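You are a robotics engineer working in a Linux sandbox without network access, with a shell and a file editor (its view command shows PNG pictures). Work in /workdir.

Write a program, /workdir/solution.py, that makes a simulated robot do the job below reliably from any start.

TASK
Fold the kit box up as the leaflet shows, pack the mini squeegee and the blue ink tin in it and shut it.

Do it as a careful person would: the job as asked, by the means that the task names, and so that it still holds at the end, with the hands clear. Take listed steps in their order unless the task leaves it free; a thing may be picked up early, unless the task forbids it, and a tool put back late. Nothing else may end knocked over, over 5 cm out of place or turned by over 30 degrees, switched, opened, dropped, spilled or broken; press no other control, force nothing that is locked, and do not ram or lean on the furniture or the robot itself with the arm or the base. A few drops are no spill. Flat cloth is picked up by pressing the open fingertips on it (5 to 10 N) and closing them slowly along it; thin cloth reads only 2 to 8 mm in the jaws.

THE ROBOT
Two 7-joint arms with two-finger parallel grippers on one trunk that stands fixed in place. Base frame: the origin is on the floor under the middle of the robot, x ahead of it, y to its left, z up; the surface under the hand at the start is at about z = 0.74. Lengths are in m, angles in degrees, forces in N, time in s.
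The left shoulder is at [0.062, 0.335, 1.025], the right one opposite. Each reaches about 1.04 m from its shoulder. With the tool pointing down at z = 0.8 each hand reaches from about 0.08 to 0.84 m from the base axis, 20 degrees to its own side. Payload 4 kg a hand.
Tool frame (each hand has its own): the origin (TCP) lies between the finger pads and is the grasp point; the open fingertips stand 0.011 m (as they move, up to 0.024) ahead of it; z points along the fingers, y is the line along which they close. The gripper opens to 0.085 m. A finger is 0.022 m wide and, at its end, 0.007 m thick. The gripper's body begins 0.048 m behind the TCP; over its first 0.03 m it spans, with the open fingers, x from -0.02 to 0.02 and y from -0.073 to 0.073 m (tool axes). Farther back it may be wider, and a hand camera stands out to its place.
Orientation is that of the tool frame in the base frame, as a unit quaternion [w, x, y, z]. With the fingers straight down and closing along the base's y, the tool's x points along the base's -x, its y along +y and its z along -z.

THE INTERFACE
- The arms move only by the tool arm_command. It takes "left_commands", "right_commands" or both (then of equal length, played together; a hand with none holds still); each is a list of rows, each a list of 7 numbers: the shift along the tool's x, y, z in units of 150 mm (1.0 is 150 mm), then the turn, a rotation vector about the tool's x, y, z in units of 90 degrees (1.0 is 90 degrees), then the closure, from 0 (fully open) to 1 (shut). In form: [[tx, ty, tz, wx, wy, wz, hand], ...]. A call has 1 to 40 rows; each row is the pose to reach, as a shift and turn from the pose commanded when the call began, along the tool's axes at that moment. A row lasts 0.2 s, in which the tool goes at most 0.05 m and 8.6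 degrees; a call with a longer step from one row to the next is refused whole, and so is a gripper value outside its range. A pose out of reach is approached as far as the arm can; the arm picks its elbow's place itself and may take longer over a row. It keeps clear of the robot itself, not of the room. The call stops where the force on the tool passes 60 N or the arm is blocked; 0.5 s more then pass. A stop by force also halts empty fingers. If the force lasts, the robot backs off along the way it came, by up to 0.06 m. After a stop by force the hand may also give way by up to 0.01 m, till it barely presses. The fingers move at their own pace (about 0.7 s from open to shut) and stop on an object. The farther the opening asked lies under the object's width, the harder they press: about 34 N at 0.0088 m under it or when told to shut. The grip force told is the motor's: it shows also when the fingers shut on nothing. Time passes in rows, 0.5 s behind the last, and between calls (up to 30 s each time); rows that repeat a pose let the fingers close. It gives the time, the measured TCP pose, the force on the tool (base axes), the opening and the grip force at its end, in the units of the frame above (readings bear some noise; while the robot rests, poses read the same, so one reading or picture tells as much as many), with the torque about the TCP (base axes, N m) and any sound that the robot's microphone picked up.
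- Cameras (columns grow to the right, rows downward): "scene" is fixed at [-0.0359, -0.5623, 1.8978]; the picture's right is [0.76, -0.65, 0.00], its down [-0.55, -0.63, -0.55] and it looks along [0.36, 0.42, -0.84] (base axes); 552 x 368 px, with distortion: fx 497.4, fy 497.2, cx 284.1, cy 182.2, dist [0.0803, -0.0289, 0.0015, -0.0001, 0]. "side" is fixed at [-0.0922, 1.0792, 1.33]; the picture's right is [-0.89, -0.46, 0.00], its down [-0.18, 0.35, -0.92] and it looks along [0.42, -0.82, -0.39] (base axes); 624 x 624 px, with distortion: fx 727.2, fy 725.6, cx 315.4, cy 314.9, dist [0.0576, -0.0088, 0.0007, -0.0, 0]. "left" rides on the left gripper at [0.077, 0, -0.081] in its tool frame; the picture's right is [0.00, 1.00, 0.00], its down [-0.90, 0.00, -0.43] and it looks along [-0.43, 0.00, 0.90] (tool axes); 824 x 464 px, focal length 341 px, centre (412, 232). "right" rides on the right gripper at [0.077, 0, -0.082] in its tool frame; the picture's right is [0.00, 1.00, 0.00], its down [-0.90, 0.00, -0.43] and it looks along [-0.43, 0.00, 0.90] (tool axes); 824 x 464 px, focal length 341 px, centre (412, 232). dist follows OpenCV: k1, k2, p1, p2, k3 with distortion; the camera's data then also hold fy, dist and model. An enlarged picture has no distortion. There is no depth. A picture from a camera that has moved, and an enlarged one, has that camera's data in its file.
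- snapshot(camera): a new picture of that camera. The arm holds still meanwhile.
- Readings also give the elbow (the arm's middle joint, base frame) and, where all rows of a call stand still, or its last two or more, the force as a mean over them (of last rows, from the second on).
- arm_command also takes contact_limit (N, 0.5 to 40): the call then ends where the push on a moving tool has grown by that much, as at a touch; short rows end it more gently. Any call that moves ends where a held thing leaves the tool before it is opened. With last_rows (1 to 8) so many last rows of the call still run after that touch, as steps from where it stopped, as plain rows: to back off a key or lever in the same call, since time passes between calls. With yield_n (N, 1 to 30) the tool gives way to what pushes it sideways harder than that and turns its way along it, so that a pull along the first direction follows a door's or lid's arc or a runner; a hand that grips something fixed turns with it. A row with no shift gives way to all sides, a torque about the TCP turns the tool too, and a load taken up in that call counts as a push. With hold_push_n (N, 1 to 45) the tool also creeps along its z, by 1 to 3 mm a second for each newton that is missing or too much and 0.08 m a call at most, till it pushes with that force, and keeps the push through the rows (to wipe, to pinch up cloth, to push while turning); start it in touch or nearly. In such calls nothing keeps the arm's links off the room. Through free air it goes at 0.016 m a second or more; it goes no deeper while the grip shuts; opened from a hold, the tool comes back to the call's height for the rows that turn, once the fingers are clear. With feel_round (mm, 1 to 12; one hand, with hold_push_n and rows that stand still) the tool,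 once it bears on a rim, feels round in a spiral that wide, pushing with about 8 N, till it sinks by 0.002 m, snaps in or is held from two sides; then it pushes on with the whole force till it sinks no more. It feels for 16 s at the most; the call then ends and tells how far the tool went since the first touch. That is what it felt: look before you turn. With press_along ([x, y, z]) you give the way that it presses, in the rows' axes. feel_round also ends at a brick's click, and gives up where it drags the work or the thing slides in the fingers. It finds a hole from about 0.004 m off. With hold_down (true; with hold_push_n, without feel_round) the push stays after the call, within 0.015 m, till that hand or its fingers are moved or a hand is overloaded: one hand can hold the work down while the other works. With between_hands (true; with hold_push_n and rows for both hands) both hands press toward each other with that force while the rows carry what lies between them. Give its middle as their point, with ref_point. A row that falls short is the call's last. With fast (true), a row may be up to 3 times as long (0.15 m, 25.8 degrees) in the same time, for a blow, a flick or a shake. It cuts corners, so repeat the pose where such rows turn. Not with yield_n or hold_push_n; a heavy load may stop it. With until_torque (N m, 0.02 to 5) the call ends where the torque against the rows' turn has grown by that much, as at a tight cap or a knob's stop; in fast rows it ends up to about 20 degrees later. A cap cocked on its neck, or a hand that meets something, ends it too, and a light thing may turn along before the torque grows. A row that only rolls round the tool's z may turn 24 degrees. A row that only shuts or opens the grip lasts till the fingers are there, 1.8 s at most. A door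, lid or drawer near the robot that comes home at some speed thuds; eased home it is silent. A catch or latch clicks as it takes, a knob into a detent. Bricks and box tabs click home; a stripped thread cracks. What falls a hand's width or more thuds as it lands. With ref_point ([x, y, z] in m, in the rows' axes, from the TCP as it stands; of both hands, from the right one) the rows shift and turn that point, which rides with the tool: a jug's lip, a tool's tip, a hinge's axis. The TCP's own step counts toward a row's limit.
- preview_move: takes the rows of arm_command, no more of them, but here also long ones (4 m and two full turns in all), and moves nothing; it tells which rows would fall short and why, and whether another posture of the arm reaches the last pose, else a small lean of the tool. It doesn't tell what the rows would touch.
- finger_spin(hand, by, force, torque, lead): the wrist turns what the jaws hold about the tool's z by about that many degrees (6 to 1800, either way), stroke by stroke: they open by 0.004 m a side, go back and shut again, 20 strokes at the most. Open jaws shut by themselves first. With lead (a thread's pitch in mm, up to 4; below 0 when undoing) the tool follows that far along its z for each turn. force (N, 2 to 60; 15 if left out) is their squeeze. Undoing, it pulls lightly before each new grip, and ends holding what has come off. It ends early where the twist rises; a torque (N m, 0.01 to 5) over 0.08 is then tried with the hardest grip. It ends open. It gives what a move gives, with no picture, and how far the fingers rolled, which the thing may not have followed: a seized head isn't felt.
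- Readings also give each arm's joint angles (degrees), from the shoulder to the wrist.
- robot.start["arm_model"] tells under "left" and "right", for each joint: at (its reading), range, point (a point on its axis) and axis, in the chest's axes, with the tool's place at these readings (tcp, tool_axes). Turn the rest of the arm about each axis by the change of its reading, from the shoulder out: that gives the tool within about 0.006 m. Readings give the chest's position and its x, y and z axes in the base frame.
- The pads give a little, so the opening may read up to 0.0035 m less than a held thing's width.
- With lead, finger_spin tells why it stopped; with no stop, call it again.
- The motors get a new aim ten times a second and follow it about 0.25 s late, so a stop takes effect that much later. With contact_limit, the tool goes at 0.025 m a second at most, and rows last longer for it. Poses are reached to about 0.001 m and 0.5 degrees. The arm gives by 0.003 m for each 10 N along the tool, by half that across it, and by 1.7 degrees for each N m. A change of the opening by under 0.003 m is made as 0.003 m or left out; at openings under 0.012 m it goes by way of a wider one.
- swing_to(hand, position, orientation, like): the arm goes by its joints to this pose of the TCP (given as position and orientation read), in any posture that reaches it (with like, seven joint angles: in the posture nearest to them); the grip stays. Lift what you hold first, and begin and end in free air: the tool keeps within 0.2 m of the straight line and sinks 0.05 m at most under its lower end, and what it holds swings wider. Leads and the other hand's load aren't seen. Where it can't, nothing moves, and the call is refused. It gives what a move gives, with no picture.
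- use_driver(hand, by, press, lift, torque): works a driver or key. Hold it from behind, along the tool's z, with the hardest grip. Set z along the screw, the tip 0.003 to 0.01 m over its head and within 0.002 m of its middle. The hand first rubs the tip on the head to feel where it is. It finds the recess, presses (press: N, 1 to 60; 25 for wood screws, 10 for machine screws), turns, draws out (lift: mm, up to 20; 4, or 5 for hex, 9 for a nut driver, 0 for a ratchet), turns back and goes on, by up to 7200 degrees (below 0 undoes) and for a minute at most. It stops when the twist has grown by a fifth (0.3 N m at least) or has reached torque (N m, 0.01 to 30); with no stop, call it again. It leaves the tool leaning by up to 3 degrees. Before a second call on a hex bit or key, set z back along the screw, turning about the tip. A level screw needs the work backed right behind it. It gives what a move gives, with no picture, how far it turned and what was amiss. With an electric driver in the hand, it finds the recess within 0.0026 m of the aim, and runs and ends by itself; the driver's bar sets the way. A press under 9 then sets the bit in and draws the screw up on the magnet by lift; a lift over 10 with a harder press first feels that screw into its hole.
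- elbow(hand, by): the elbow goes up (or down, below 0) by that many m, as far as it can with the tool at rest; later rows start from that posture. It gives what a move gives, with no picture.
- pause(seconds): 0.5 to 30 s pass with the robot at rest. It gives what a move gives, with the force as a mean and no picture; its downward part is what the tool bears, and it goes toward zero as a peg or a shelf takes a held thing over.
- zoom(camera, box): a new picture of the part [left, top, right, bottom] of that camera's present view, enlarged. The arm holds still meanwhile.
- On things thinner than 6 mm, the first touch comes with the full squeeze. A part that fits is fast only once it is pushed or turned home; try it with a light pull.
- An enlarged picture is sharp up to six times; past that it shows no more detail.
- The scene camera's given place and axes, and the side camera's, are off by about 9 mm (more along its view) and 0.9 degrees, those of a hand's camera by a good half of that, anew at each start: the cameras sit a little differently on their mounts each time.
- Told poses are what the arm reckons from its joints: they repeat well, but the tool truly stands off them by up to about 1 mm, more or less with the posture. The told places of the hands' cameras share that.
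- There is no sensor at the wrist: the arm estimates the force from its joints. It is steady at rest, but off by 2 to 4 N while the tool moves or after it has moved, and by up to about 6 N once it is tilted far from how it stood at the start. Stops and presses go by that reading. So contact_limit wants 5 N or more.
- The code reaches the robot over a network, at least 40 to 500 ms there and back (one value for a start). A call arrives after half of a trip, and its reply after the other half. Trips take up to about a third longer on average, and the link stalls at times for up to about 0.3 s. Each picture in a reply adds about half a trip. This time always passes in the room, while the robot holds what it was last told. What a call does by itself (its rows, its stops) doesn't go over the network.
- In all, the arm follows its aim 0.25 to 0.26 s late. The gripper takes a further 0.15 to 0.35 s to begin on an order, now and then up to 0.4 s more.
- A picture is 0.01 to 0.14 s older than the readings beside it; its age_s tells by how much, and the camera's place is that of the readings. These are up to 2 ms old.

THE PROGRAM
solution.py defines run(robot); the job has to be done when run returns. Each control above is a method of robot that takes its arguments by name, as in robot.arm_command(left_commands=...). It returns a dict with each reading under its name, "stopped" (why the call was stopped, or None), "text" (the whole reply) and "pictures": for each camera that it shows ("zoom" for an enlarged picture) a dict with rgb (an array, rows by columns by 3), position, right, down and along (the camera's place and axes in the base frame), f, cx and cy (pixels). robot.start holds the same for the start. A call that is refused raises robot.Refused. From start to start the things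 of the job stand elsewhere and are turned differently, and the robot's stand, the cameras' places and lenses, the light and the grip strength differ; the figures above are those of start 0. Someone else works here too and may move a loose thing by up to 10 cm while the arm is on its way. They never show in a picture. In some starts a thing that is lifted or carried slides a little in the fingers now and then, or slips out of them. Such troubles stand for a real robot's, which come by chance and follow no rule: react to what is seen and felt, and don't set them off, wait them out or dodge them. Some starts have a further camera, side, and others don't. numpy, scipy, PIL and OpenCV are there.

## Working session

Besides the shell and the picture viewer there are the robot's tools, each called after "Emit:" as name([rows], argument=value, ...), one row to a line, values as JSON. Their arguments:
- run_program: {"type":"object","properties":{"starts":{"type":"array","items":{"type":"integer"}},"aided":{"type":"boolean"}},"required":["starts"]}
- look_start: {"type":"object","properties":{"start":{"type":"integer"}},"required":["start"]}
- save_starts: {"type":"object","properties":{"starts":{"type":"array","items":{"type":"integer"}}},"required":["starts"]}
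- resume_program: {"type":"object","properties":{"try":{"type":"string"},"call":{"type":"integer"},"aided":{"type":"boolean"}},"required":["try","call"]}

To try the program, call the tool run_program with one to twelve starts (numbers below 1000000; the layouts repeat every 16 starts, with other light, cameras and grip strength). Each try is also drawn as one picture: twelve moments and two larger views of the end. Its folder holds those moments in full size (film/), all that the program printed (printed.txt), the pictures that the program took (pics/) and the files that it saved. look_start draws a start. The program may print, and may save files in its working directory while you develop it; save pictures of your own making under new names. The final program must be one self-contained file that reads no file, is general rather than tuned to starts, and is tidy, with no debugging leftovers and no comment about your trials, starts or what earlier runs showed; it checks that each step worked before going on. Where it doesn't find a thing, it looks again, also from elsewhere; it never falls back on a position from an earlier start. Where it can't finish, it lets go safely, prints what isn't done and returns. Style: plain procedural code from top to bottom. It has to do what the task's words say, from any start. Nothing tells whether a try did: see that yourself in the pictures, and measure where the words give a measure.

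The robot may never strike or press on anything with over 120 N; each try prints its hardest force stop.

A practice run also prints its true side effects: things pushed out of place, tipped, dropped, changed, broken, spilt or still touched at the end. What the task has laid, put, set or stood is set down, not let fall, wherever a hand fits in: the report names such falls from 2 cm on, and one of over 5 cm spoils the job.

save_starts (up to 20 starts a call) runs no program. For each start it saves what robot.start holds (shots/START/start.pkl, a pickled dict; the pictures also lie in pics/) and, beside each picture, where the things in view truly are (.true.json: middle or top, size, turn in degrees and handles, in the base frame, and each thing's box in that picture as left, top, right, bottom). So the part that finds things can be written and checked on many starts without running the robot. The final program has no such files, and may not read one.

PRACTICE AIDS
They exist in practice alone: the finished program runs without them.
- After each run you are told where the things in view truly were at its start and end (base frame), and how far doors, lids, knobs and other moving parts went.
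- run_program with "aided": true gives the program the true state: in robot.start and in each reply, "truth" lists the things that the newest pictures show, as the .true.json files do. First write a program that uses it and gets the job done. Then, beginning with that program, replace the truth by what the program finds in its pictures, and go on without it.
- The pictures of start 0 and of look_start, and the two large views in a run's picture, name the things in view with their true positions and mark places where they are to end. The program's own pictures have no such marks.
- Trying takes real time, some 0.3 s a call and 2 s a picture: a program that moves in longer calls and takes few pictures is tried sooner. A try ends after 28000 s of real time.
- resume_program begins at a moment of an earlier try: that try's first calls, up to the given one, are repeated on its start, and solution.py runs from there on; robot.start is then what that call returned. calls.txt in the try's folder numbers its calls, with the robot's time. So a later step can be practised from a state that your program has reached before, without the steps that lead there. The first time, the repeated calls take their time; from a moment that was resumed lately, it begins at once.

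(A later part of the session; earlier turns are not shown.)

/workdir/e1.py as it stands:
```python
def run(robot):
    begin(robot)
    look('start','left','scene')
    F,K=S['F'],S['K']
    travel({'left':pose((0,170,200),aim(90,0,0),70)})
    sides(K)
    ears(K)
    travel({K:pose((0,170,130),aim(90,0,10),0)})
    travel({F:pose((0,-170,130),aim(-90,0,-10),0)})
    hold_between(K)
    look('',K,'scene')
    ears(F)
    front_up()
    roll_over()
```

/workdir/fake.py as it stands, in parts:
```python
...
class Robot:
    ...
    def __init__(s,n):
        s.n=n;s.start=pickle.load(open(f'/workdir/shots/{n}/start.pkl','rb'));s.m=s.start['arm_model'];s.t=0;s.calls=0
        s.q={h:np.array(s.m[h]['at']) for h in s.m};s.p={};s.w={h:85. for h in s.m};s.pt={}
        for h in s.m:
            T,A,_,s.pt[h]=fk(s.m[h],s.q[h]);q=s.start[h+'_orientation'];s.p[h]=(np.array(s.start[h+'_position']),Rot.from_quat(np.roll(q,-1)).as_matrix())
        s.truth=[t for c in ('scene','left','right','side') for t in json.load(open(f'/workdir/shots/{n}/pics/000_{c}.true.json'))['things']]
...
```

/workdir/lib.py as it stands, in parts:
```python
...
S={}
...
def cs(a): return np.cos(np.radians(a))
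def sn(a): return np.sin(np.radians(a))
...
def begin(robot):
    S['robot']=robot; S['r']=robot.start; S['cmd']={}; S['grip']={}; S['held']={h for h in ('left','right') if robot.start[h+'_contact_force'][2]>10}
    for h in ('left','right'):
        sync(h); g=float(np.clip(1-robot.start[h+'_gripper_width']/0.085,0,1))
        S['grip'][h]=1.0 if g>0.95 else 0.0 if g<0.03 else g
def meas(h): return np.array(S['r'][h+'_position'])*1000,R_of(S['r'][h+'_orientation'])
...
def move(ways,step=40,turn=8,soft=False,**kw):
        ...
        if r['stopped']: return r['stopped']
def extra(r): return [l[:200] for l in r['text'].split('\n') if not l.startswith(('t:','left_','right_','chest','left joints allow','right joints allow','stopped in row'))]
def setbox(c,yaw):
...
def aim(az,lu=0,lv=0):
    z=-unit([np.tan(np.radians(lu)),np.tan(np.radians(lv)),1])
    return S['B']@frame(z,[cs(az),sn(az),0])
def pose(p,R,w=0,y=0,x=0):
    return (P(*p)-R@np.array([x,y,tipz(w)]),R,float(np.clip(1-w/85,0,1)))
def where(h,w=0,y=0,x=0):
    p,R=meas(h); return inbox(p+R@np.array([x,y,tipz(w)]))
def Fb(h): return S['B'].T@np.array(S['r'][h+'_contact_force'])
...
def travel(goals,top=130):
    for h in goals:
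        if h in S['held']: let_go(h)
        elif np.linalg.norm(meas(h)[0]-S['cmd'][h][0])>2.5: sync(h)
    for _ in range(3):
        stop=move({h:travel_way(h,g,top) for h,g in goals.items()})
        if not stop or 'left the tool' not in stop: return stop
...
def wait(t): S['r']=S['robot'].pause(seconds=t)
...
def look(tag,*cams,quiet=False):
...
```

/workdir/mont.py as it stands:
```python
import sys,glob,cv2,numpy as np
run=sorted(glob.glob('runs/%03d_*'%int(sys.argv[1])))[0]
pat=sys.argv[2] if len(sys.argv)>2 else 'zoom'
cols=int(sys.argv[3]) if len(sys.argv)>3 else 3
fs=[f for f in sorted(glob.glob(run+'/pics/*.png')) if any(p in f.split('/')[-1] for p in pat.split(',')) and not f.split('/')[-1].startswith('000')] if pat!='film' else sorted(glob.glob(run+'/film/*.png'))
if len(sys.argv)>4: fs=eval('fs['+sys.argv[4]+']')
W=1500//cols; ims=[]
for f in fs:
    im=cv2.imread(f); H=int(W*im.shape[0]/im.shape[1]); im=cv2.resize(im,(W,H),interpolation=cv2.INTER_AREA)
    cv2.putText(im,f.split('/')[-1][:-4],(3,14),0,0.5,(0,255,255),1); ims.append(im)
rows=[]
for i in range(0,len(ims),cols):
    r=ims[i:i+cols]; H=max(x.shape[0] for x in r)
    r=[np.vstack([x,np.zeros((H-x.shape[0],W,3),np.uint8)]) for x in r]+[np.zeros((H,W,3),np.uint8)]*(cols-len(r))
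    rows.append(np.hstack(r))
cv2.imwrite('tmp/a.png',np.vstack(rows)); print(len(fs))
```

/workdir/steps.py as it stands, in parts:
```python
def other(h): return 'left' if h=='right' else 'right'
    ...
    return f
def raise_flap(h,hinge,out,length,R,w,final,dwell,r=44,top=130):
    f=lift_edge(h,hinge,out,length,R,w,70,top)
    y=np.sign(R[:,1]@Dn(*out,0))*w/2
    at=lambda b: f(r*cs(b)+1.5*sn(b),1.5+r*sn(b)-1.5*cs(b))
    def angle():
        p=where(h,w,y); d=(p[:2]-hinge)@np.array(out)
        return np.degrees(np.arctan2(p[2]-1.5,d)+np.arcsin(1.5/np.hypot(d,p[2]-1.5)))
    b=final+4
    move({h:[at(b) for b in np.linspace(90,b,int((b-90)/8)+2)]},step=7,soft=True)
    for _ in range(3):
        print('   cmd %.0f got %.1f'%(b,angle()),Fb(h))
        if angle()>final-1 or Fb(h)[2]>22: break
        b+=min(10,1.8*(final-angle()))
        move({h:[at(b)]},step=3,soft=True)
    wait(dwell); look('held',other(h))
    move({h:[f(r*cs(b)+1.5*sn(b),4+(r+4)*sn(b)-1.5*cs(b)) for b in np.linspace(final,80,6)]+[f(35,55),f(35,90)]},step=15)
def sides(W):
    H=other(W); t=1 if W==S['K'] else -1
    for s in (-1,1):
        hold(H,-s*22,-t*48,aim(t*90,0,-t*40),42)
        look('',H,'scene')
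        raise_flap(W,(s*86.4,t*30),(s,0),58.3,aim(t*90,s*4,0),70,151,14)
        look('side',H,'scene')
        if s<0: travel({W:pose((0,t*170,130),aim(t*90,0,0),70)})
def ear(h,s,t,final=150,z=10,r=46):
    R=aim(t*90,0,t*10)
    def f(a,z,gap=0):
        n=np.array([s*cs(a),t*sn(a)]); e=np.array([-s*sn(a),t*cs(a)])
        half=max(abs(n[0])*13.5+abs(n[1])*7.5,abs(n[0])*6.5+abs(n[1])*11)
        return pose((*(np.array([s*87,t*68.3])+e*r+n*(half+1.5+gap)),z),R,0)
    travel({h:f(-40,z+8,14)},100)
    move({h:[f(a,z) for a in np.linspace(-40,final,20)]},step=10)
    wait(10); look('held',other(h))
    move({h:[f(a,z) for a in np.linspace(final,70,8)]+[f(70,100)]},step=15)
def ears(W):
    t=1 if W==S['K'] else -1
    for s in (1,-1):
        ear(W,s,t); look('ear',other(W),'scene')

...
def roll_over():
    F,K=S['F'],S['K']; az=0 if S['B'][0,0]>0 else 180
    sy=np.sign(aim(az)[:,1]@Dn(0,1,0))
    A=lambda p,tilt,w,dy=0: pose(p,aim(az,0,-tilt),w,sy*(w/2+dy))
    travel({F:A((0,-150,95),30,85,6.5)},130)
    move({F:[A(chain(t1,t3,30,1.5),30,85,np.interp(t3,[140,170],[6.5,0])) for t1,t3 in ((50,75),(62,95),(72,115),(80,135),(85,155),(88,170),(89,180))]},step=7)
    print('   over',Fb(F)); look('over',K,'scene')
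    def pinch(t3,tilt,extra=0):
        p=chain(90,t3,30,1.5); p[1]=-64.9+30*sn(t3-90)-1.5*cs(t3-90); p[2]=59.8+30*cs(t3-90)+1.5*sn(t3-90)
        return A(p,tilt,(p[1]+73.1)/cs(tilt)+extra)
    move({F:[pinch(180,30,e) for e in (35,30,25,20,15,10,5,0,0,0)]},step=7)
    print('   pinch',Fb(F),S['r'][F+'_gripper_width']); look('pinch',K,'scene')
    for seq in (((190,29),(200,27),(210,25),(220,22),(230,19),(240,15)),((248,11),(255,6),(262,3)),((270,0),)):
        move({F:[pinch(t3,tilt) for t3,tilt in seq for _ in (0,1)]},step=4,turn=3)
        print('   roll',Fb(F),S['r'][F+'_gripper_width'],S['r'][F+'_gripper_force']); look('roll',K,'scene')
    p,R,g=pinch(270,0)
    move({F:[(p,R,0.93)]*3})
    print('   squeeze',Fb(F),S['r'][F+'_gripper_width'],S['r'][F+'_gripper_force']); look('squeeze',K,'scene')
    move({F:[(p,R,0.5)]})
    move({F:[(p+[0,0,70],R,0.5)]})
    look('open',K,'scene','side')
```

View /workdir/tmp/a.png

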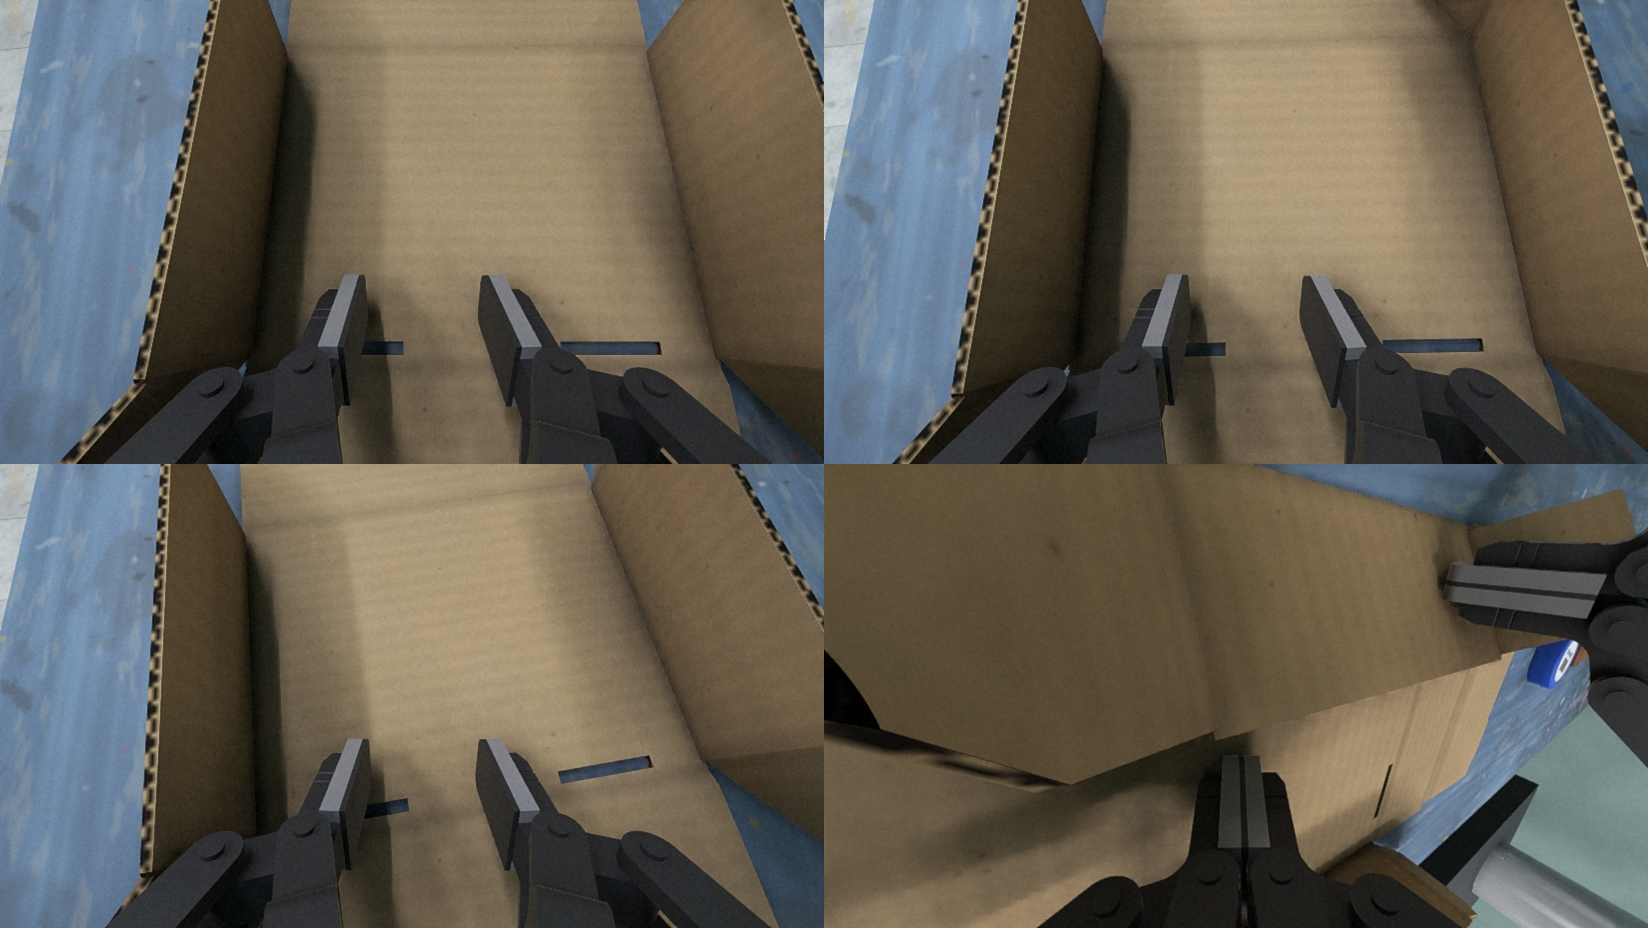

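```bash
cd /workdir && python3 - <<'E'
import re
s=open('steps.py').read()
s=s.replace("raise_flap(W,(s*86.4,t*30),(s,0),58.3,aim(t*90,s*4,0),70,151,14)","raise_flap(W,(s*86.4,t*30),(s,0),58.3,aim(t*90,s*4,0),70,151,14,slack=9)")
s=s.replace("def raise_flap(h,hinge,out,length,R,w,final,dwell,r=44,top=130):","def raise_flap(h,hinge,out,length,R,w,final,dwell,r=44,top=130,slack=1):")
s=s.replace("if angle()>final-1 or","if angle()>final-slack or")
old=s[s.index("def ear(h"):s.index("def ears(W)")]
new='''def ear(h,s,t,final=150,z=10,r=48):
    def f(a,z,gap=0):
        n=np.array([s*cs(a),t*sn(a)]); e=np.array([-s*sn(a),t*cs(a)])
        half=max(abs(n[0])*12.5+abs(n[1])*7.5,abs(n[0])*6.5+abs(n[1])*11)
        return pose((*(np.array([s*87,t*68.3])+e*r+n*(half+1.5+gap)),z),aim(t*90,s*12*np.clip(1.5*cs(a),-1,1),t*10),0)
    travel({h:f(-40,z+8,8)},100)
    move({h:[f(a,z) for a in np.linspace(-40,30,8)]},step=10); look('mid',other(h),'scene')
    move({h:[f(a,z) for a in np.linspace(40,final,12)]},step=10)
    wait(10); look('held',other(h),'scene')
    move({h:[f(a,z) for a in np.linspace(final,70,8)]+[f(70,100)]},step=15)
'''
s=s.replace(old,new)
s=s.replace('''    move({F:[(p,R,0.93)]*3})
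    print('   squeeze',Fb(F),S['r'][F+'_gripper_width'],S['r'][F+'_gripper_force']); look('squeeze',K,'scene')
''','''    move({F:[(p,R,1)]*4})
    print('   squeeze',Fb(F),S['r'][F+'_gripper_width'],S['r'][F+'_gripper_force']); look('squeeze',K,'scene')
''')
open('steps.py','w').write(s)
s=open('lib.py').read()
s=s.replace("'stopped in row'))","'stopped in row','stops so far'))")
open('lib.py','w').write(s)
import pickle
st=pickle.load(open('shots/12/start.pkl','rb'))
for j in st['arm_model']['left']['joints'] if 'joints' in st['arm_model']['left'] else st['arm_model']['left']: print(j)
E
cat lib.py steps.py e1.py > solution.py; python3 fake.py 12 2>&1 | grep "FAKE\|rror\|line"; cat fake.py
```

```text
at
range
point
axis
slides
tcp
tool_axes
   FAKE call 14 t=31 {} gap 18
   FAKE call 17 t=47 {} gap 19
   FAKE call 32 t=71 {} gap 18
   FAKE call 35 t=87 {} gap 19
FAKE done 135 241
"""Offline stand-in: kinematics only. usage: fake.py START [x y yaw]"""
import sys,pickle,json,runpy,os,numpy as np
from scipy.spatial.transform import Rotation as Rot
from scipy.spatial import cKDTree
def fk(m,q):
    R=np.eye(3);t=np.zeros(3);ax=[];pt=[]
    for i in range(7):
        a=R@np.array(m['axis'][i]);p=R@np.array(m['point'][i])+t;ax.append(a);pt.append(p)
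        Ri=Rot.from_rotvec(a/np.linalg.norm(a)*np.radians(q[i]-m['at'][i])).as_matrix();R=Ri@R;t=Ri@(t-p)+p
    T=R@np.array(m['tcp'])+t;A=R@np.array(m['tool_axes']).T
    J=np.array([np.r_[np.cross(a,T-p),a*0.3] for a,p in zip(ax,pt)]).T
    return T+[0,0,1.025],A,J,np.array(pt)+[0,0,1.025]
def ik(m,q,p,R):
    lo,hi=np.array(m['range']).T
    for it in range(14):
        T,A,J,pt=fk(m,q);e=np.r_[p-T,0.3*Rot.from_matrix(R@A.T).as_rotvec()]
        if it>1 and np.abs(e).max()<2e-4: break
        Ji=J.T@np.linalg.inv(J@J.T+1e-4*np.eye(6))
        pull=-np.sign(q-(lo+hi)/2)*np.clip(25-np.minimum(q-lo,hi-q),0,25)*0.15
        q=np.clip(q+np.clip(np.degrees(Ji@e),-10,10)+(np.eye(7)-Ji@J)@pull*(it<4),lo,hi)
    return q,np.linalg.norm(e),pt
def boxpts(x,y,z,d=9):
    g=[np.linspace(a,b,max(2,int(abs(b-a)/d)+1)) for a,b in (x,y,z)]
    return np.array(np.meshgrid(*g)).reshape(3,-1).T
def cyl(r,z0,z1): return np.array([(r*np.cos(a),r*np.sin(a),z) for a in np.arange(0,6.28,0.25) for z in np.arange(z0,z1,10)])
FIX=np.vstack([cyl(42,-170,-78),cyl(46,-300,-170),cyl(58,-360,-260),boxpts((-18,18),(-40,40),(-80,-50)),boxpts((68,104),(-15,15),(-125,-86)),boxpts((40,70),(-8,8),(-135,-115)),boxpts((-55,-37),(-15,15),(-128,-85)),boxpts((40,86),(-47,47),(-190,-158))])
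def hand(w):
    tz=23.5-56.8+np.sqrt(57**2-(w/2-5)**2);o=[FIX]
    for s in (-1,1):
        o+=[boxpts((-11,11),(s*w/2,s*(w/2+6.5)),(tz-40,tz),5),boxpts((-7.5,7.5),(s*(w/2+6.5),s*(w/2+13.5)),(tz-44,tz-7),5),boxpts((-15,15),(s*w/2,s*(w/2+33)),(tz-56,tz-46))]
        for k in np.linspace(0,1,6): y=(w/2+33)*(1-k)+(66+w/10)*k; z=(tz-50)*(1-k)+(-70-w/3.2)*k; o.append(boxpts((-18,18),(s*10,s*y),(z,z)))
    return np.vstack(o)/1000
class Robot:
    class Refused(Exception): pass
    def __init__(s,n):
        s.n=n;s.start=pickle.load(open(f'/workdir/shots/{n}/start.pkl','rb'));s.m=s.start['arm_model'];s.t=0;s.calls=0
        s.q={h:np.array(s.m[h]['at']) for h in s.m};s.p={};s.w={h:85. for h in s.m};s.pt={}
        for h in s.m:
            T,A,_,s.pt[h]=fk(s.m[h],s.q[h]);q=s.start[h+'_orientation'];s.p[h]=(np.array(s.start[h+'_position']),Rot.from_quat(np.roll(q,-1)).as_matrix())
        s.truth=[t for c in ('scene','left','right','side') for t in json.load(open(f'/workdir/shots/{n}/pics/000_{c}.true.json'))['things']]
    def reply(s,stopped=None,text=''):
        s.calls+=1;r=dict(t=round(s.t,1),stopped=stopped,text='t: 0'+text,pictures={},truth=s.truth)
        for h in s.m: r.update({h+'_position':list(s.p[h][0]),h+'_orientation':list(np.roll(Rot.from_matrix(s.p[h][1]).as_quat(),1)),h+'_contact_force':[0,0,0],h+'_gripper_width':s.w[h]/1000,h+'_gripper_force':0,h+'_joint angles':list(s.q[h])})
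        return r
    def arm_command(s,left_commands=None,right_commands=None,**kw):
        cm={h:np.array(c) for h,c in (('left',left_commands),('right',right_commands)) if c is not None};p0=dict(s.p);stop=None;worst={};gap=9;low=9
        assert len({len(c) for c in cm.values()})==1
        for i in range(len(next(iter(cm.values())))):
            assert i<40
            for h,c in cm.items():
                p=p0[h][0]+p0[h][1]@c[i,:3]*0.15;R=p0[h][1]@Rot.from_rotvec(c[i,3:6]*np.pi/2).as_matrix()
                assert np.linalg.norm(p-s.p[h][0])<=0.05 and np.degrees(Rot.from_matrix(s.p[h][1].T@R).magnitude())<=8.6 and 0<=c[i,6]<=1,'row'
                s.p[h]=(p,R);s.w[h]=85*(1-c[i,6]);s.q[h],e,s.pt[h]=ik(s.m[h],s.q[h],p,R)
                if e>0.002: worst[h]=max(worst.get(h,(0,)),(round(e*1000),list(np.round(s.q[h]).astype(int).tolist())))
            H={h:hand(s.w[h])@s.p[h][1].T+s.p[h][0] for h in s.m}
            gap=min(gap,cKDTree(H['left']).query(H['right'],distance_upper_bound=0.05)[0].min());s.t+=0.2
            z=min(H[h][:,2].min() for h in cm);low=min(low,z)
            if 'contact_limit' in kw and z<0.7405: stop='touch';break
        s.t+=0.5
        if worst or gap<0.02: print(f'   FAKE call {s.calls+1} t={s.t:.0f}',worst,'gap %.0f'%(gap*1000))
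        return s.reply(stop)
    def snapshot(s,camera): s.calls+=1;return dict(pictures={camera:s.start['pictures'][camera]},truth=s.truth,text='')
    def zoom(s,camera,box): s.calls+=1;return dict(pictures={'zoom':s.start['pictures'][camera]},truth=s.truth,text='')
    def pause(s,seconds): s.t+=seconds;return s.reply()
if __name__=='__main__':
    os.chdir('/workdir/tmp');r=Robot(int(sys.argv[1]));runpy.run_path('/workdir/solution.py')['run'](r);print('FAKE done',r.calls,round(r.t))
```

Emit:
run_program(starts=[12], aided=true)

```text
start 12: the program ran to its end; ended at 307 s after 137 calls; force stops 0; side effects: kit is still touched; picture: runs/019_start12/film.png
truly, at the start (base frame, m): kit box middle [0.476, 0.139, 0.741], turned -8.0 degrees; mini squeegee middle [0.454, -0.241, 0.748], turned -89.0 degrees; kit box inside top [0.477, 0.141, 0.743], turned -8.0 degrees; blue ink tin middle [0.452, -0.135, 0.748], turned -110.0 degrees; kit box back wall middle [0.49, 0.239, 0.741], turned to -0.0 degrees (shut 90.0, open 0.0); kit box lid middle [0.503, 0.334, 0.741], turned to 0.0 degrees (shut 90.0, open 0.0); kit box left back ear middle [0.375, 0.251, 0.741], turned to 0.0 degrees (shut 90.0, open 0.0); kit box right back ear middle [0.604, 0.221, 0.741], turned to 0.0 degrees (shut 90.0, open 0.0); kit box left lid wing middle [0.4, 0.351, 0.741], turned to 0.0 degrees (shut 90.0, open 0.0); kit box right lid wing middle [0.606, 0.323, 0.741], turned to 0.0 degrees (shut 90.0, open 0.0); kit box left side middle [0.362, 0.155, 0.741], turned to -0.0 degrees (shut 90.0, open 0.0); kit box right side middle [0.591, 0.124, 0.741], turned to -0.0 degrees (shut 90.0, open 0.0); kit box lid flap middle [0.515, 0.424, 0.741],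 turned to -0.0 degrees (shut 90.0, open 0.0); kit box front wall middle [0.463, 0.039, 0.741], turned to -0.0 degrees (shut 90.0, open 0.0); kit box inner wall middle [0.454, -0.024, 0.741], turned to -0.0 degrees (shut 90.0, open 0.0); kit box left front ear middle [0.349, 0.058, 0.741], turned to -0.0 degrees (shut 90.0, open 0.0)
truly, at the end (base frame, m): kit box middle [0.481, 0.142, 0.741], turned -8.0 degrees; mini squeegee middle [0.454, -0.241, 0.748], turned -89.0 degrees; kit box inside top [0.481, 0.144, 0.743], turned -8.0 degrees; blue ink tin middle [0.452, -0.135, 0.748], turned -110.0 degrees; kit box back wall middle [0.495, 0.242, 0.742], turned to 0.5 degrees (shut 90.0, open 0.0); kit box inner wall middle [0.47, 0.061, 0.806], turned to 72.5 degrees (shut 90.0, open 0.0); kit box left back ear middle [0.433, 0.22, 0.772], turned to 86.8 degrees (shut 90.0, open 0.0); kit box right back ear middle [0.549, 0.204, 0.772], turned to 85.0 degrees (shut 90.0, open 0.0); kit box wall top middle [0.466, 0.036, 0.791], turned to 29.6 degrees (shut 90.0, open 0.0); kit box front wall middle [0.469, 0.054, 0.765], turned to 52.0 degrees (shut 90.0, open 0.0); kit box left side middle [0.394, 0.155, 0.771], turned to 87.8 degrees (shut 90.0, open 0.0); kit box right side middle [0.568, 0.13, 0.771], turned to 86.8 degrees (shut 90.0, open 0.0); kit box right front ear middle [0.53, 0.064, 0.772], turned to 85.7 degrees (shut 90.0, open 0.0); kit box left front ear middle [0.414, 0.081, 0.772], turned to 86.1 degrees (shut 90.0, open 0.0); kit box lid middle [0.509, 0.336, 0.742], turned to -0.3 degrees (shut 90.0, open 0.0); kit box left lid wing middle [0.407, 0.354, 0.742], turned to 0.0 degrees (shut 90.0, open 0.0)
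truly, parts that move: kit box back wall turns from 90 (shut) to 0 (open) degrees: -0 at the start, -0 to 1 on the way, 0.5 at the end; kit box lid turns from 90 (shut) to 0 (open) degrees: 0 at the start, -0.3 to 0 on the way, -0.3 at the end; kit box left back ear turns from 90 (shut) to 0 (open) degrees: 0 at the start, -27.9 to 146.1 on the way, 86.8 at the end; kit box right back ear turns from 90 (shut) to 0 (open) degrees: 0 at the start, -22.8 to 142.9 on the way, 85 at the end; kit box left lid wing turns from 90 (shut) to 0 (open) degrees: 0 at the start, 0 to 0 on the way, 0 at the end; kit box right lid wing turns from 90 (shut) to 0 (open) degrees: 0 at the start, 0 to 0 on the way, 0 at the end; kit box left side turns from 90 (shut) to 0 (open) degrees: -0 at the start, -0 to 146.7 on the way, 87.8 at the end; kit box right side turns from 90 (shut) to 0 (open) degrees: -0 at the start, -0 to 144.6 on the way, 86.8 at the end
0 rfe=-10 rs=86 [478.7 143.3] -7.8 tilt 0
   mid t=109 lbe=-13 lfe=-13 ls=87 rbe=26 rfe=-10 rs=90 [478.8 143.6] -7.8 tilt 0
   held t=125 lbe=-13 lfe=-13 ls=87 rbe=143 rfe=-10 rs=84 [479.1 143.9] -7.9 tilt 0
   ear t=129 lbe=-13 lfe=-13 ls=87 rbe=85 rfe=-10 rs=84 [479.4 143.9] -7.9 tilt 0
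   mid t=136 lbe=24 lfe=-13 ls=90 rbe=85 rfe=-10 rs=84 [479.6 144.1] -7.8 tilt 0
   held t=152 lbe=146 lfe=-13 ls=84 rbe=85 rfe=-10 rs=84 [480.1 144.4] -7.9 tilt 0
   ear t=156 lbe=87 lfe=-13 ls=83 rbe=85 rfe=-10 rs=84 [480.1 144.7] -7.9 tilt 0
hold left [-0.9 36.   3.7] [-4.4  2.6 35.9]
    t=177 lbe=87 lfe=-13 ls=83 rbe=85 rfe=-10 rs=84 [479.8 143.1] -8.0 tilt 0
   mid t=183 lbe=87 lfe=-13 ls=83 rbe=85 rfe=25 rs=89 [479.8 143.1] -8.0 tilt 0
   held t=198 lbe=87 lfe=-13 ls=83 rbe=85 rfe=144 rs=84 [480. 143.] -8.0 tilt 0
   ear t=203 lbe=87 lfe=-13 ls=83 rbe=85 rfe=86 rs=84 [480. 143.] -8.0 tilt 0
   mid t=210 lbe=87 lfe=26 ls=90 rbe=85 rfe=86 rs=84 [480. 143.] -8.0 tilt 0
   held t=225 lbe=87 lfe=144 ls=84 rbe=85 rfe=86 rs=84 [480.3 143. ] -8.2 tilt 0
   ear t=229 lbe=87 lfe=86 ls=84 rbe=85 rfe=86 rs=84 [480.2 142.8] -8.2 tilt 0
   touch z 0.6 edge -1.1 lag 7.2 [-0.2 -6.7  2.3]
   stage1 edge 0.4 [ -1.  -10.    3.3]
   up [   0.2 -155.2   54.9] [-3.2 -5.1  8. ]
   inner t=249 iw=72 lbe=87 lfe=86 ls=84 rbe=85 rfe=86 rs=84 wt=17 [480.7 142.8] -8.1 tilt 0
   grip 0.0027 [ 0.8 -3.9  0.5]
   up [-0.8 -2.1 -6. ]
   front t=268 fw=88 lbe=87 lfe=89 ls=84 rbe=85 rfe=89 rs=84 wt=3 [480.9 142.8] -8.1 tilt 1
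   free t=274 fw=48 iw=20 lbe=87 lfe=86 ls=84 rbe=85 rfe=86 rs=84 wt=7 [480.9 142.4] -8.0 tilt 0
   over [-0.7 -4.8  5.6]
   over t=282 fw=91 iw=63 lbe=87 lfe=100 ls=84 rbe=85 rfe=100 rs=83 wt=23 [481.2 142.4] -8.1 tilt 0
   pinch [ 0.5 -3.5  4.9] 0.0464
   pinch t=286 fw=91 iw=76 lbe=87 lfe=97 ls=83 rbe=85 rfe=97 rs=83 wt=23 [481.2 142.4] -8.1 tilt 0
   roll [1.2 0.7 5.9] 0.0289 12.0
   roll t=291 fw=90 iw=116 lbe=87 lfe=90 ls=85 rbe=85 rfe=90 rs=85 wt=24 [481.2 142.4] -8.1 tilt 0
   roll [1.9 2.9 2.2] 0.0164 11.5
   roll t=295 fw=90 iw=123 lbe=87 lfe=90 ls=87 rbe=85 rfe=90 rs=87 wt=41 [481.2 142.1] -8.1 tilt 0
   roll [2.7 1.9 0.7] 0.0125 10.8
   roll t=298 fw=90 iw=122 lbe=87 lfe=90 ls=87 rbe=85 rfe=90 rs=87 wt=51 [481.2 142.1] -8.1 tilt 0
   squeeze [ 2.5  1.9 -0.8] 0.0094 24.1
   squeeze t=301 fw=90 iw=121 lbe=87 lfe=90 ls=88 rbe=85 rfe=90 rs=88 wt=58 [481.2 142.1] -8.1 tilt 0
   open t=305 fw=52 iw=72 lbe=87 lfe=86 ls=88 rbe=85 rfe=86 rs=87 wt=30 [481.3 142. ] -8.2 tilt 0
```

```bash
cd /workdir && tail -32 runs/019_start12/calls.txt | tr '\n' ';'; cat > e1.py <<'E'
def run(robot):
    begin(robot)
    look('start','left','scene')
    F,K=S['F'],S['K']
    p,R=meas(F); print(where(F,10),S['r'][F+'_gripper_width'])
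    for dz in (2,4,6,9,12):
        move({F:[(p-[0,0,dz],R,1)]*2},step=2,soft=True)
        print(dz,where(F,10),Fb(F),S['r'][F+'_gripper_width']); look('down',K,'scene')
    q=S['cmd'][F][0]
    move({F:[(q,R,0.6)]})
    move({F:[(p+[0,0,70],R,0.6)]})
    look('open',K,'scene','side')
E
cat lib.py steps.py e1.py > solution.py
```

```text
106 268.0 s pause;107 268.3 s snapshot;108 268.7 s snapshot;109 270.8 s arm_command;110 272.5 s arm_command;111 273.7 s arm_command;112 274.0 s snapshot;113 274.4 s snapshot;114 277.0 s arm_command;115 282.3 s arm_command;116 282.5 s snapshot;117 282.9 s snapshot;118 285.9 s arm_command;119 286.1 s snapshot;120 286.6 s snapshot;121 291.0 s arm_command;122 291.3 s snapshot;123 291.7 s snapshot;124 295.4 s arm_command;125 295.6 s snapshot;126 296.0 s snapshot;127 298.1 s arm_command;128 298.3 s snapshot;129 298.8 s snapshot;130 300.9 s arm_command;131 301.1 s snapshot;132 301.6 s snapshot;133 303.4 s arm_command;134 305.3 s arm_command;135 305.6 s snapshot;136 306.0 s snapshot;137 306.4 s snapshot;
```

Emit:
resume_program(try="019_start12", call=130, aided=true)

```text
start 12: the program ran to its end; ended at 317 s after 22 calls; force stops 0; side effects: kit is still touched; picture: runs/020_start12/film.png
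truly, at the start (base frame, m): kit box middle [0.476, 0.139, 0.741], turned -8.0 degrees; mini squeegee middle [0.454, -0.241, 0.748], turned -89.0 degrees; kit box inside top [0.477, 0.141, 0.743], turned -8.0 degrees; blue ink tin middle [0.452, -0.135, 0.748], turned -110.0 degrees; kit box back wall middle [0.49, 0.239, 0.741], turned to -0.0 degrees (shut 90.0, open 0.0); kit box lid middle [0.503, 0.334, 0.741], turned to 0.0 degrees (shut 90.0, open 0.0); kit box left back ear middle [0.375, 0.251, 0.741], turned to 0.0 degrees (shut 90.0, open 0.0); kit box right back ear middle [0.604, 0.221, 0.741], turned to 0.0 degrees (shut 90.0, open 0.0); kit box left lid wing middle [0.4, 0.351, 0.741], turned to 0.0 degrees (shut 90.0, open 0.0); kit box right lid wing middle [0.606, 0.323, 0.741], turned to 0.0 degrees (shut 90.0, open 0.0); kit box left side middle [0.362, 0.155, 0.741], turned to -0.0 degrees (shut 90.0, open 0.0); kit box right side middle [0.591, 0.124, 0.741], turned to -0.0 degrees (shut 90.0, open 0.0); kit box lid flap middle [0.515, 0.424, 0.741], turned to -0.0 degrees (shut 90.0, open 0.0); kit box front wall middle [0.463, 0.039, 0.741], turned to -0.0 degrees (shut 90.0, open 0.0); kit box inner wall middle [0.454, -0.024, 0.741], turned to -0.0 degrees (shut 90.0, open 0.0); kit box left front ear middle [0.349, 0.058, 0.741], turned to -0.0 degrees (shut 90.0, open 0.0)
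truly, at the end (base frame, m): kit box middle [0.481, 0.142, 0.741], turned -8.0 degrees; mini squeegee middle [0.454, -0.241, 0.748], turned -89.0 degrees; kit box inside top [0.482, 0.144, 0.743], turned -8.0 degrees; blue ink tin middle [0.452, -0.135, 0.748], turned -110.0 degrees; kit box back wall middle [0.496, 0.242, 0.742], turned to 0.4 degrees (shut 90.0, open 0.0); kit box inner wall middle [0.47, 0.062, 0.805], turned to 72.5 degrees (shut 90.0, open 0.0); kit box left back ear middle [0.434, 0.22, 0.771], turned to 86.7 degrees (shut 90.0, open 0.0); kit box right back ear middle [0.55, 0.204, 0.772], turned to 85.0 degrees (shut 90.0, open 0.0); kit box wall top middle [0.466, 0.036, 0.791], turned to 33.7 degrees (shut 90.0, open 0.0); kit box front wall middle [0.469, 0.054, 0.765], turned to 52.1 degrees (shut 90.0, open 0.0); kit box left side middle [0.395, 0.155, 0.771], turned to 87.9 degrees (shut 90.0, open 0.0); kit box right side middle [0.569, 0.13, 0.771], turned to 86.8 degrees (shut 90.0, open 0.0); kit box right front ear middle [0.53, 0.064, 0.772], turned to 85.7 degrees (shut 90.0, open 0.0); kit box left front ear middle [0.414, 0.081, 0.772], turned to 86.1 degrees (shut 90.0, open 0.0); kit box lid middle [0.509, 0.336, 0.742], turned to -0.3 degrees (shut 90.0, open 0.0); kit box left lid wing middle [0.407, 0.354, 0.742], turned to 0.0 degrees (shut 90.0, open 0.0)
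truly, parts that move: kit box back wall turns from 90 (shut) to 0 (open) degrees: -0 at the start, -0 to 1 on the way, 0.4 at the end; kit box lid turns from 90 (shut) to 0 (open) degrees: 0 at the start, -0.3 to 0 on the way, -0.3 at the end; kit box left back ear turns from 90 (shut) to 0 (open) degrees: 0 at the start, -27.9 to 146.1 on the way, 86.7 at the end; kit box right back ear turns from 90 (shut) to 0 (open) degrees: 0 at the start, -22.8 to 142.9 on the way, 85 at the end; kit box left lid wing turns from 90 (shut) to 0 (open) degrees: 0 at the start, 0 to 0 on the way, 0 at the end; kit box right lid wing turns from 90 (shut) to 0 (open) degrees: 0 at the start, 0 to 0 on the way, 0 at the end; kit box left side turns from 90 (shut) to 0 (open) degrees: -0 at the start, -0 to 146.7 on the way, 87.9 at the end; kit box right side turns from 90 (shut) to 0 (open) degrees: -0 at the start, -0 to 144.6 on the way, 86.8 at the end
   start t=301 fw=90 iw=121 lbe=87 lfe=90 ls=88 rbe=85 rfe=90 rs=88 wt=58 [481.2 142.1] -8.1 tilt 0
[  1.6 -68.3  30.1] 0.0094
2 [  1.6 -68.3  30. ] [2.2 0.8 3.4] 0.0094
   down t=303 fw=90 iw=121 lbe=87 lfe=90 ls=88 rbe=85 rfe=90 rs=88 wt=59 [481.2 142.1] -8.1 tilt 0
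4 [  1.6 -68.3  30. ] [ 0.4 -1.2  5.5] 0.0094
   down t=305 fw=90 iw=120 lbe=87 lfe=90 ls=88 rbe=85 rfe=90 rs=88 wt=59 [481.3 142.1] -8.1 tilt 0
6 [  1.6 -68.3  29.9] [-0.4 -2.3  8.8] 0.0094
   down t=307 fw=90 iw=120 lbe=87 lfe=90 ls=88 rbe=85 rfe=90 rs=88 wt=59 [481.3 142. ] -8.2 tilt 0
9 [  1.6 -68.1  29.9] [-1.6 -3.9 13.7] 0.0094
   down t=309 fw=90 iw=120 lbe=87 lfe=90 ls=88 rbe=85 rfe=90 rs=88 wt=59 [481.3 142.1] -8.1 tilt 0
12 [  1.6 -68.2  29.9] [-1.3 -4.1 18.2] 0.0094
   down t=312 fw=90 iw=120 lbe=87 lfe=90 ls=88 rbe=85 rfe=90 rs=88 wt=60 [481.3 142.1] -8.1 tilt 0
   !! off 314.4 right 12.2 [1.2 0.7 0.9]
   open t=316 fw=52 iw=72 lbe=87 lfe=86 ls=88 rbe=85 rfe=86 rs=87 wt=34 [481.3 142. ] -8.2 tilt 0
```

```bash
cd /workdir && cat > e1.py <<'E'
def run(robot):
    begin(robot)
    look('start','left','scene')
    F,K=S['F'],S['K']
    p,R=meas(F); print(where(F,10),S['r'][F+'_gripper_width'])
    move({F:[(p,R,1-16/85)]*2})
    for w,dz in ((9,0),(9,10),(9,20),(6,20),(6,28),(6,36)):
        move({F:[(p-[0,0,dz-8],R,1-w/85)]*2},step=4,soft=True)
        print(w,dz,where(F,10),Fb(F),S['r'][F+'_gripper_width'],S['r'][F+'_gripper_force']); look('down',K)
    move({F:[(meas(F)[0],R,0.6)]})
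    move({F:[(p+[0,0,70],R,0.6)]})
    look('open',K,'scene','side')
E
cat lib.py steps.py e1.py > solution.py
```

```text
(no output)
```

Emit:
resume_program(try="019_start12", call=130, aided=true)

```text
start 12: the program ran to its end; ended at 319 s after 20 calls; force stops 0; side effects: kit is still touched; picture: runs/021_start12/film.png
truly, at the start (base frame, m): kit box middle [0.476, 0.139, 0.741], turned -8.0 degrees; mini squeegee middle [0.454, -0.241, 0.748], turned -89.0 degrees; kit box inside top [0.477, 0.141, 0.743], turned -8.0 degrees; blue ink tin middle [0.452, -0.135, 0.748], turned -110.0 degrees; kit box back wall middle [0.49, 0.239, 0.741], turned to -0.0 degrees (shut 90.0, open 0.0); kit box lid middle [0.503, 0.334, 0.741], turned to 0.0 degrees (shut 90.0, open 0.0); kit box left back ear middle [0.375, 0.251, 0.741], turned to 0.0 degrees (shut 90.0, open 0.0); kit box right back ear middle [0.604, 0.221, 0.741], turned to 0.0 degrees (shut 90.0, open 0.0); kit box left lid wing middle [0.4, 0.351, 0.741], turned to 0.0 degrees (shut 90.0, open 0.0); kit box right lid wing middle [0.606, 0.323, 0.741], turned to 0.0 degrees (shut 90.0, open 0.0); kit box left side middle [0.362, 0.155, 0.741], turned to -0.0 degrees (shut 90.0, open 0.0); kit box right side middle [0.591, 0.124, 0.741], turned to -0.0 degrees (shut 90.0, open 0.0); kit box lid flap middle [0.515, 0.424, 0.741], turned to -0.0 degrees (shut 90.0, open 0.0); kit box front wall middle [0.463, 0.039, 0.741], turned to -0.0 degrees (shut 90.0, open 0.0); kit box inner wall middle [0.454, -0.024, 0.741], turned to -0.0 degrees (shut 90.0, open 0.0); kit box left front ear middle [0.349, 0.058, 0.741], turned to -0.0 degrees (shut 90.0, open 0.0)
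truly, at the end (base frame, m): kit box middle [0.481, 0.142, 0.741], turned -8.0 degrees; mini squeegee middle [0.454, -0.241, 0.748], turned -89.0 degrees; kit box inside top [0.482, 0.144, 0.743], turned -8.0 degrees; blue ink tin middle [0.452, -0.135, 0.748], turned -110.0 degrees; kit box back wall middle [0.496, 0.242, 0.742], turned to 0.3 degrees (shut 90.0, open 0.0); kit box inner wall middle [0.47, 0.062, 0.805], turned to 72.6 degrees (shut 90.0, open 0.0); kit box left back ear middle [0.434, 0.219, 0.771], turned to 86.7 degrees (shut 90.0, open 0.0); kit box right back ear middle [0.55, 0.204, 0.772], turned to 85.0 degrees (shut 90.0, open 0.0); kit box wall top middle [0.466, 0.036, 0.791], turned to 33.8 degrees (shut 90.0, open 0.0); kit box left side middle [0.395, 0.154, 0.771], turned to 87.9 degrees (shut 90.0, open 0.0); kit box front wall middle [0.469, 0.053, 0.765], turned to 52.1 degrees (shut 90.0, open 0.0); kit box right side middle [0.569, 0.13, 0.771], turned to 86.8 degrees (shut 90.0, open 0.0); kit box right front ear middle [0.53, 0.064, 0.772], turned to 85.7 degrees (shut 90.0, open 0.0); kit box left front ear middle [0.414, 0.081, 0.772], turned to 86.1 degrees (shut 90.0, open 0.0); kit box lid middle [0.509, 0.336, 0.742], turned to -0.3 degrees (shut 90.0, open 0.0); kit box left lid wing middle [0.407, 0.354, 0.742], turned to 0.0 degrees (shut 90.0, open 0.0)
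truly, parts that move: kit box back wall turns from 90 (shut) to 0 (open) degrees: -0 at the start, -0 to 0.5 on the way, 0.3 at the end; kit box lid turns from 90 (shut) to 0 (open) degrees: 0 at the start, -0.3 to 0 on the way, -0.3 at the end; kit box left back ear turns from 90 (shut) to 0 (open) degrees: 0 at the start, 0 to 86.8 on the way, 86.7 at the end; kit box right back ear turns from 90 (shut) to 0 (open) degrees: 0 at the start, 0 to 85 on the way, 85 at the end; kit box left lid wing turns from 90 (shut) to 0 (open) degrees: 0 at the start, 0 to 0 on the way, 0 at the end; kit box right lid wing turns from 90 (shut) to 0 (open) degrees: 0 at the start, 0 to 0 on the way, 0 at the end; kit box left side turns from 90 (shut) to 0 (open) degrees: -0 at the start, -0 to 88 on the way, 87.9 at the end; kit box right side turns from 90 (shut) to 0 (open) degrees: -0 at the start, -0 to 88 on the way, 86.8 at the end
   start t=301 fw=90 iw=121 lbe=87 lfe=90 ls=88 rbe=85 rfe=90 rs=88 wt=58 [481.2 142.1] -8.1 tilt 0
[  1.6 -68.3  30.1] 0.0094
9 0 [ -0.9 -67.5  33.4] [ 1.6  3.5 -0.8] 0.0113 11.7
   down t=305 fw=90 iw=122 lbe=87 ls=88 rbe=85 rfe=90 rs=88 wt=53 [481.3 142. ] -8.1 tilt 0
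9 10 [ -0.2 -67.7  31.8] [-0.7  0.3  5. ] 0.0105 4.0
   down t=307 fw=90 iw=120 lbe=87 lfe=90 ls=88 rbe=85 rfe=90 rs=88 wt=56 [481.3 142. ] -8.2 tilt 0
9 20 [  1.2 -67.8  22.3] [ 0.2 -0.2  7.3] 0.0105 4.6
   down t=309 fw=90 iw=120 lbe=87 lfe=90 ls=88 rbe=85 rfe=90 rs=88 wt=58 [481.3 142. ] -8.2 tilt 0
6 20 [  1.3 -68.4  20. ] [1.1 1.1 6. ] 0.0094 13.0
   down t=311 fw=90 iw=120 lbe=87 lfe=90 ls=88 rbe=85 rfe=90 rs=88 wt=59 [481.3 142. ] -8.2 tilt 0
6 28 [  1.3 -68.3  19.9] [-1.9 -2.8 17.4] 0.0094 13.2
   down t=312 fw=90 iw=119 lbe=87 lfe=90 ls=88 rbe=85 rfe=90 rs=88 wt=60 [481.3 142. ] -8.2 tilt 0
6 36 [  2.1 -68.4  14.7] [-3.  -5.4 21.2] 0.0094 14.1
   down t=314 fw=90 iw=119 lbe=87 lfe=90 ls=88 rbe=85 rfe=90 rs=88 wt=60 [481.3 142. ] -8.2 tilt 0
   open t=318 fw=52 iw=73 lbe=87 lfe=86 ls=88 rbe=85 rfe=86 rs=87 wt=34 [481.3 142. ] -8.2 tilt 0
```

```bash
cd /workdir && python3 mont.py 21 left,side 2 "-3:" && ls runs/021_start12/pics | tr '\n' ' '
```

```text
3
162_left.json 162_left.png 163_scene.json 163_scene.png 166_left.json 166_left.png 168_left.json 168_left.png 170_left.json 170_left.png 172_left.json 172_left.png 174_left.json 174_left.png 176_left.json 176_left.png 180_left.json 180_left.png 181_scene.json 181_scene.png 182_side.json 182_side.png 
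```

View /workdir/tmp/a.png

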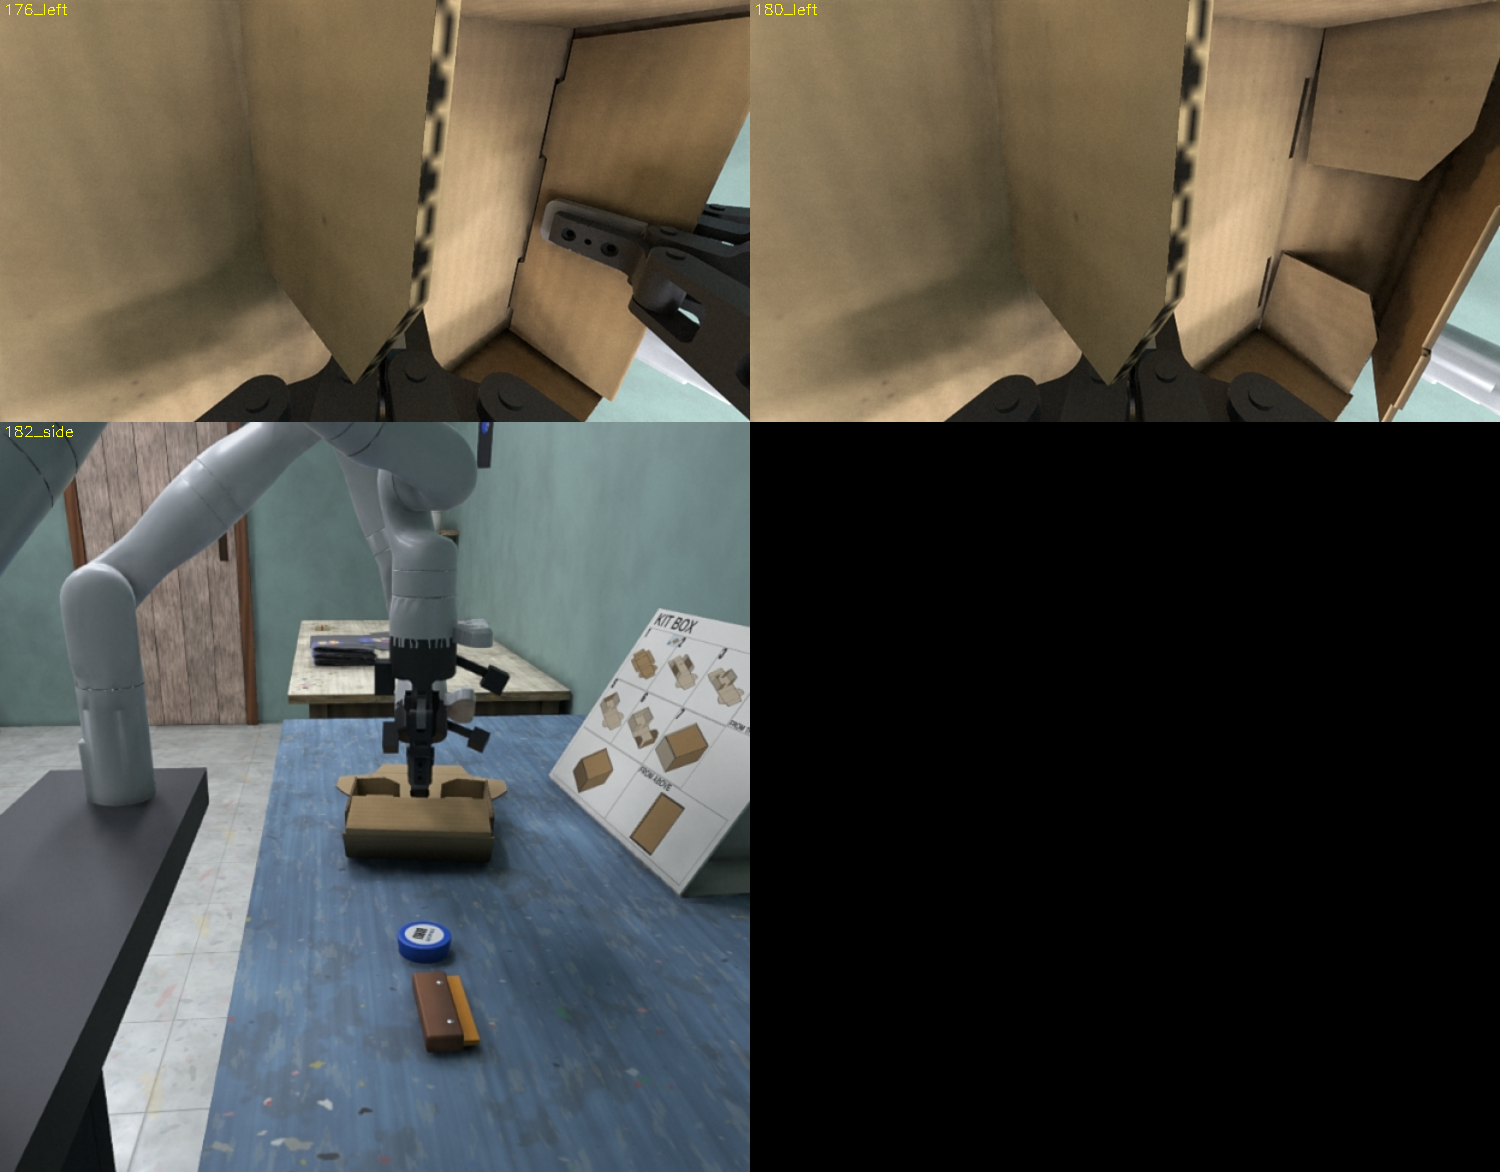

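```bash
cd /workdir && cat > e1.py <<'E'
def run(robot):
    begin(robot)
    look('start','left','scene')
    F,K=S['F'],S['K']
    R=aim(0,0,0)
    move({F:[(meas(F)[0],R,1-18/85)]*2})
    move({F:[pose((45,-68.3,22),R,18)]},step=10)
    move({F:[pose((45,-68.3,22),R,8)]*3})
    print(where(F,10),Fb(F),S['r'][F+'_gripper_width'],S['r'][F+'_gripper_force']); look('pinch',K,'scene')
    RK=aim(180,-10,35)
    travel({K:pose((-40,-66,80),RK,0)},100)
    for z in (62,57,52,47,42,37):
        move({K:[pose((-40,-66,z),RK,0)]},step=3,soft=True)
        print(z,where(K,0),Fb(K),S['r'][F+'_gripper_width'],S['r'][F+'_gripper_force']); look('down',K,'scene')
        if S['truth']['kit box wall top']['now']>86: break
    move({K:[pose((-40,-50,120),RK,0)]})
    p=meas(F)[0]
    move({F:[(p,R,0.6)]})
    move({F:[(p+[0,0,70],R,0.6)]})
    look('open',K,'scene','side')
E
cat lib.py steps.py e1.py > solution.py
```

```text
(no output)
```

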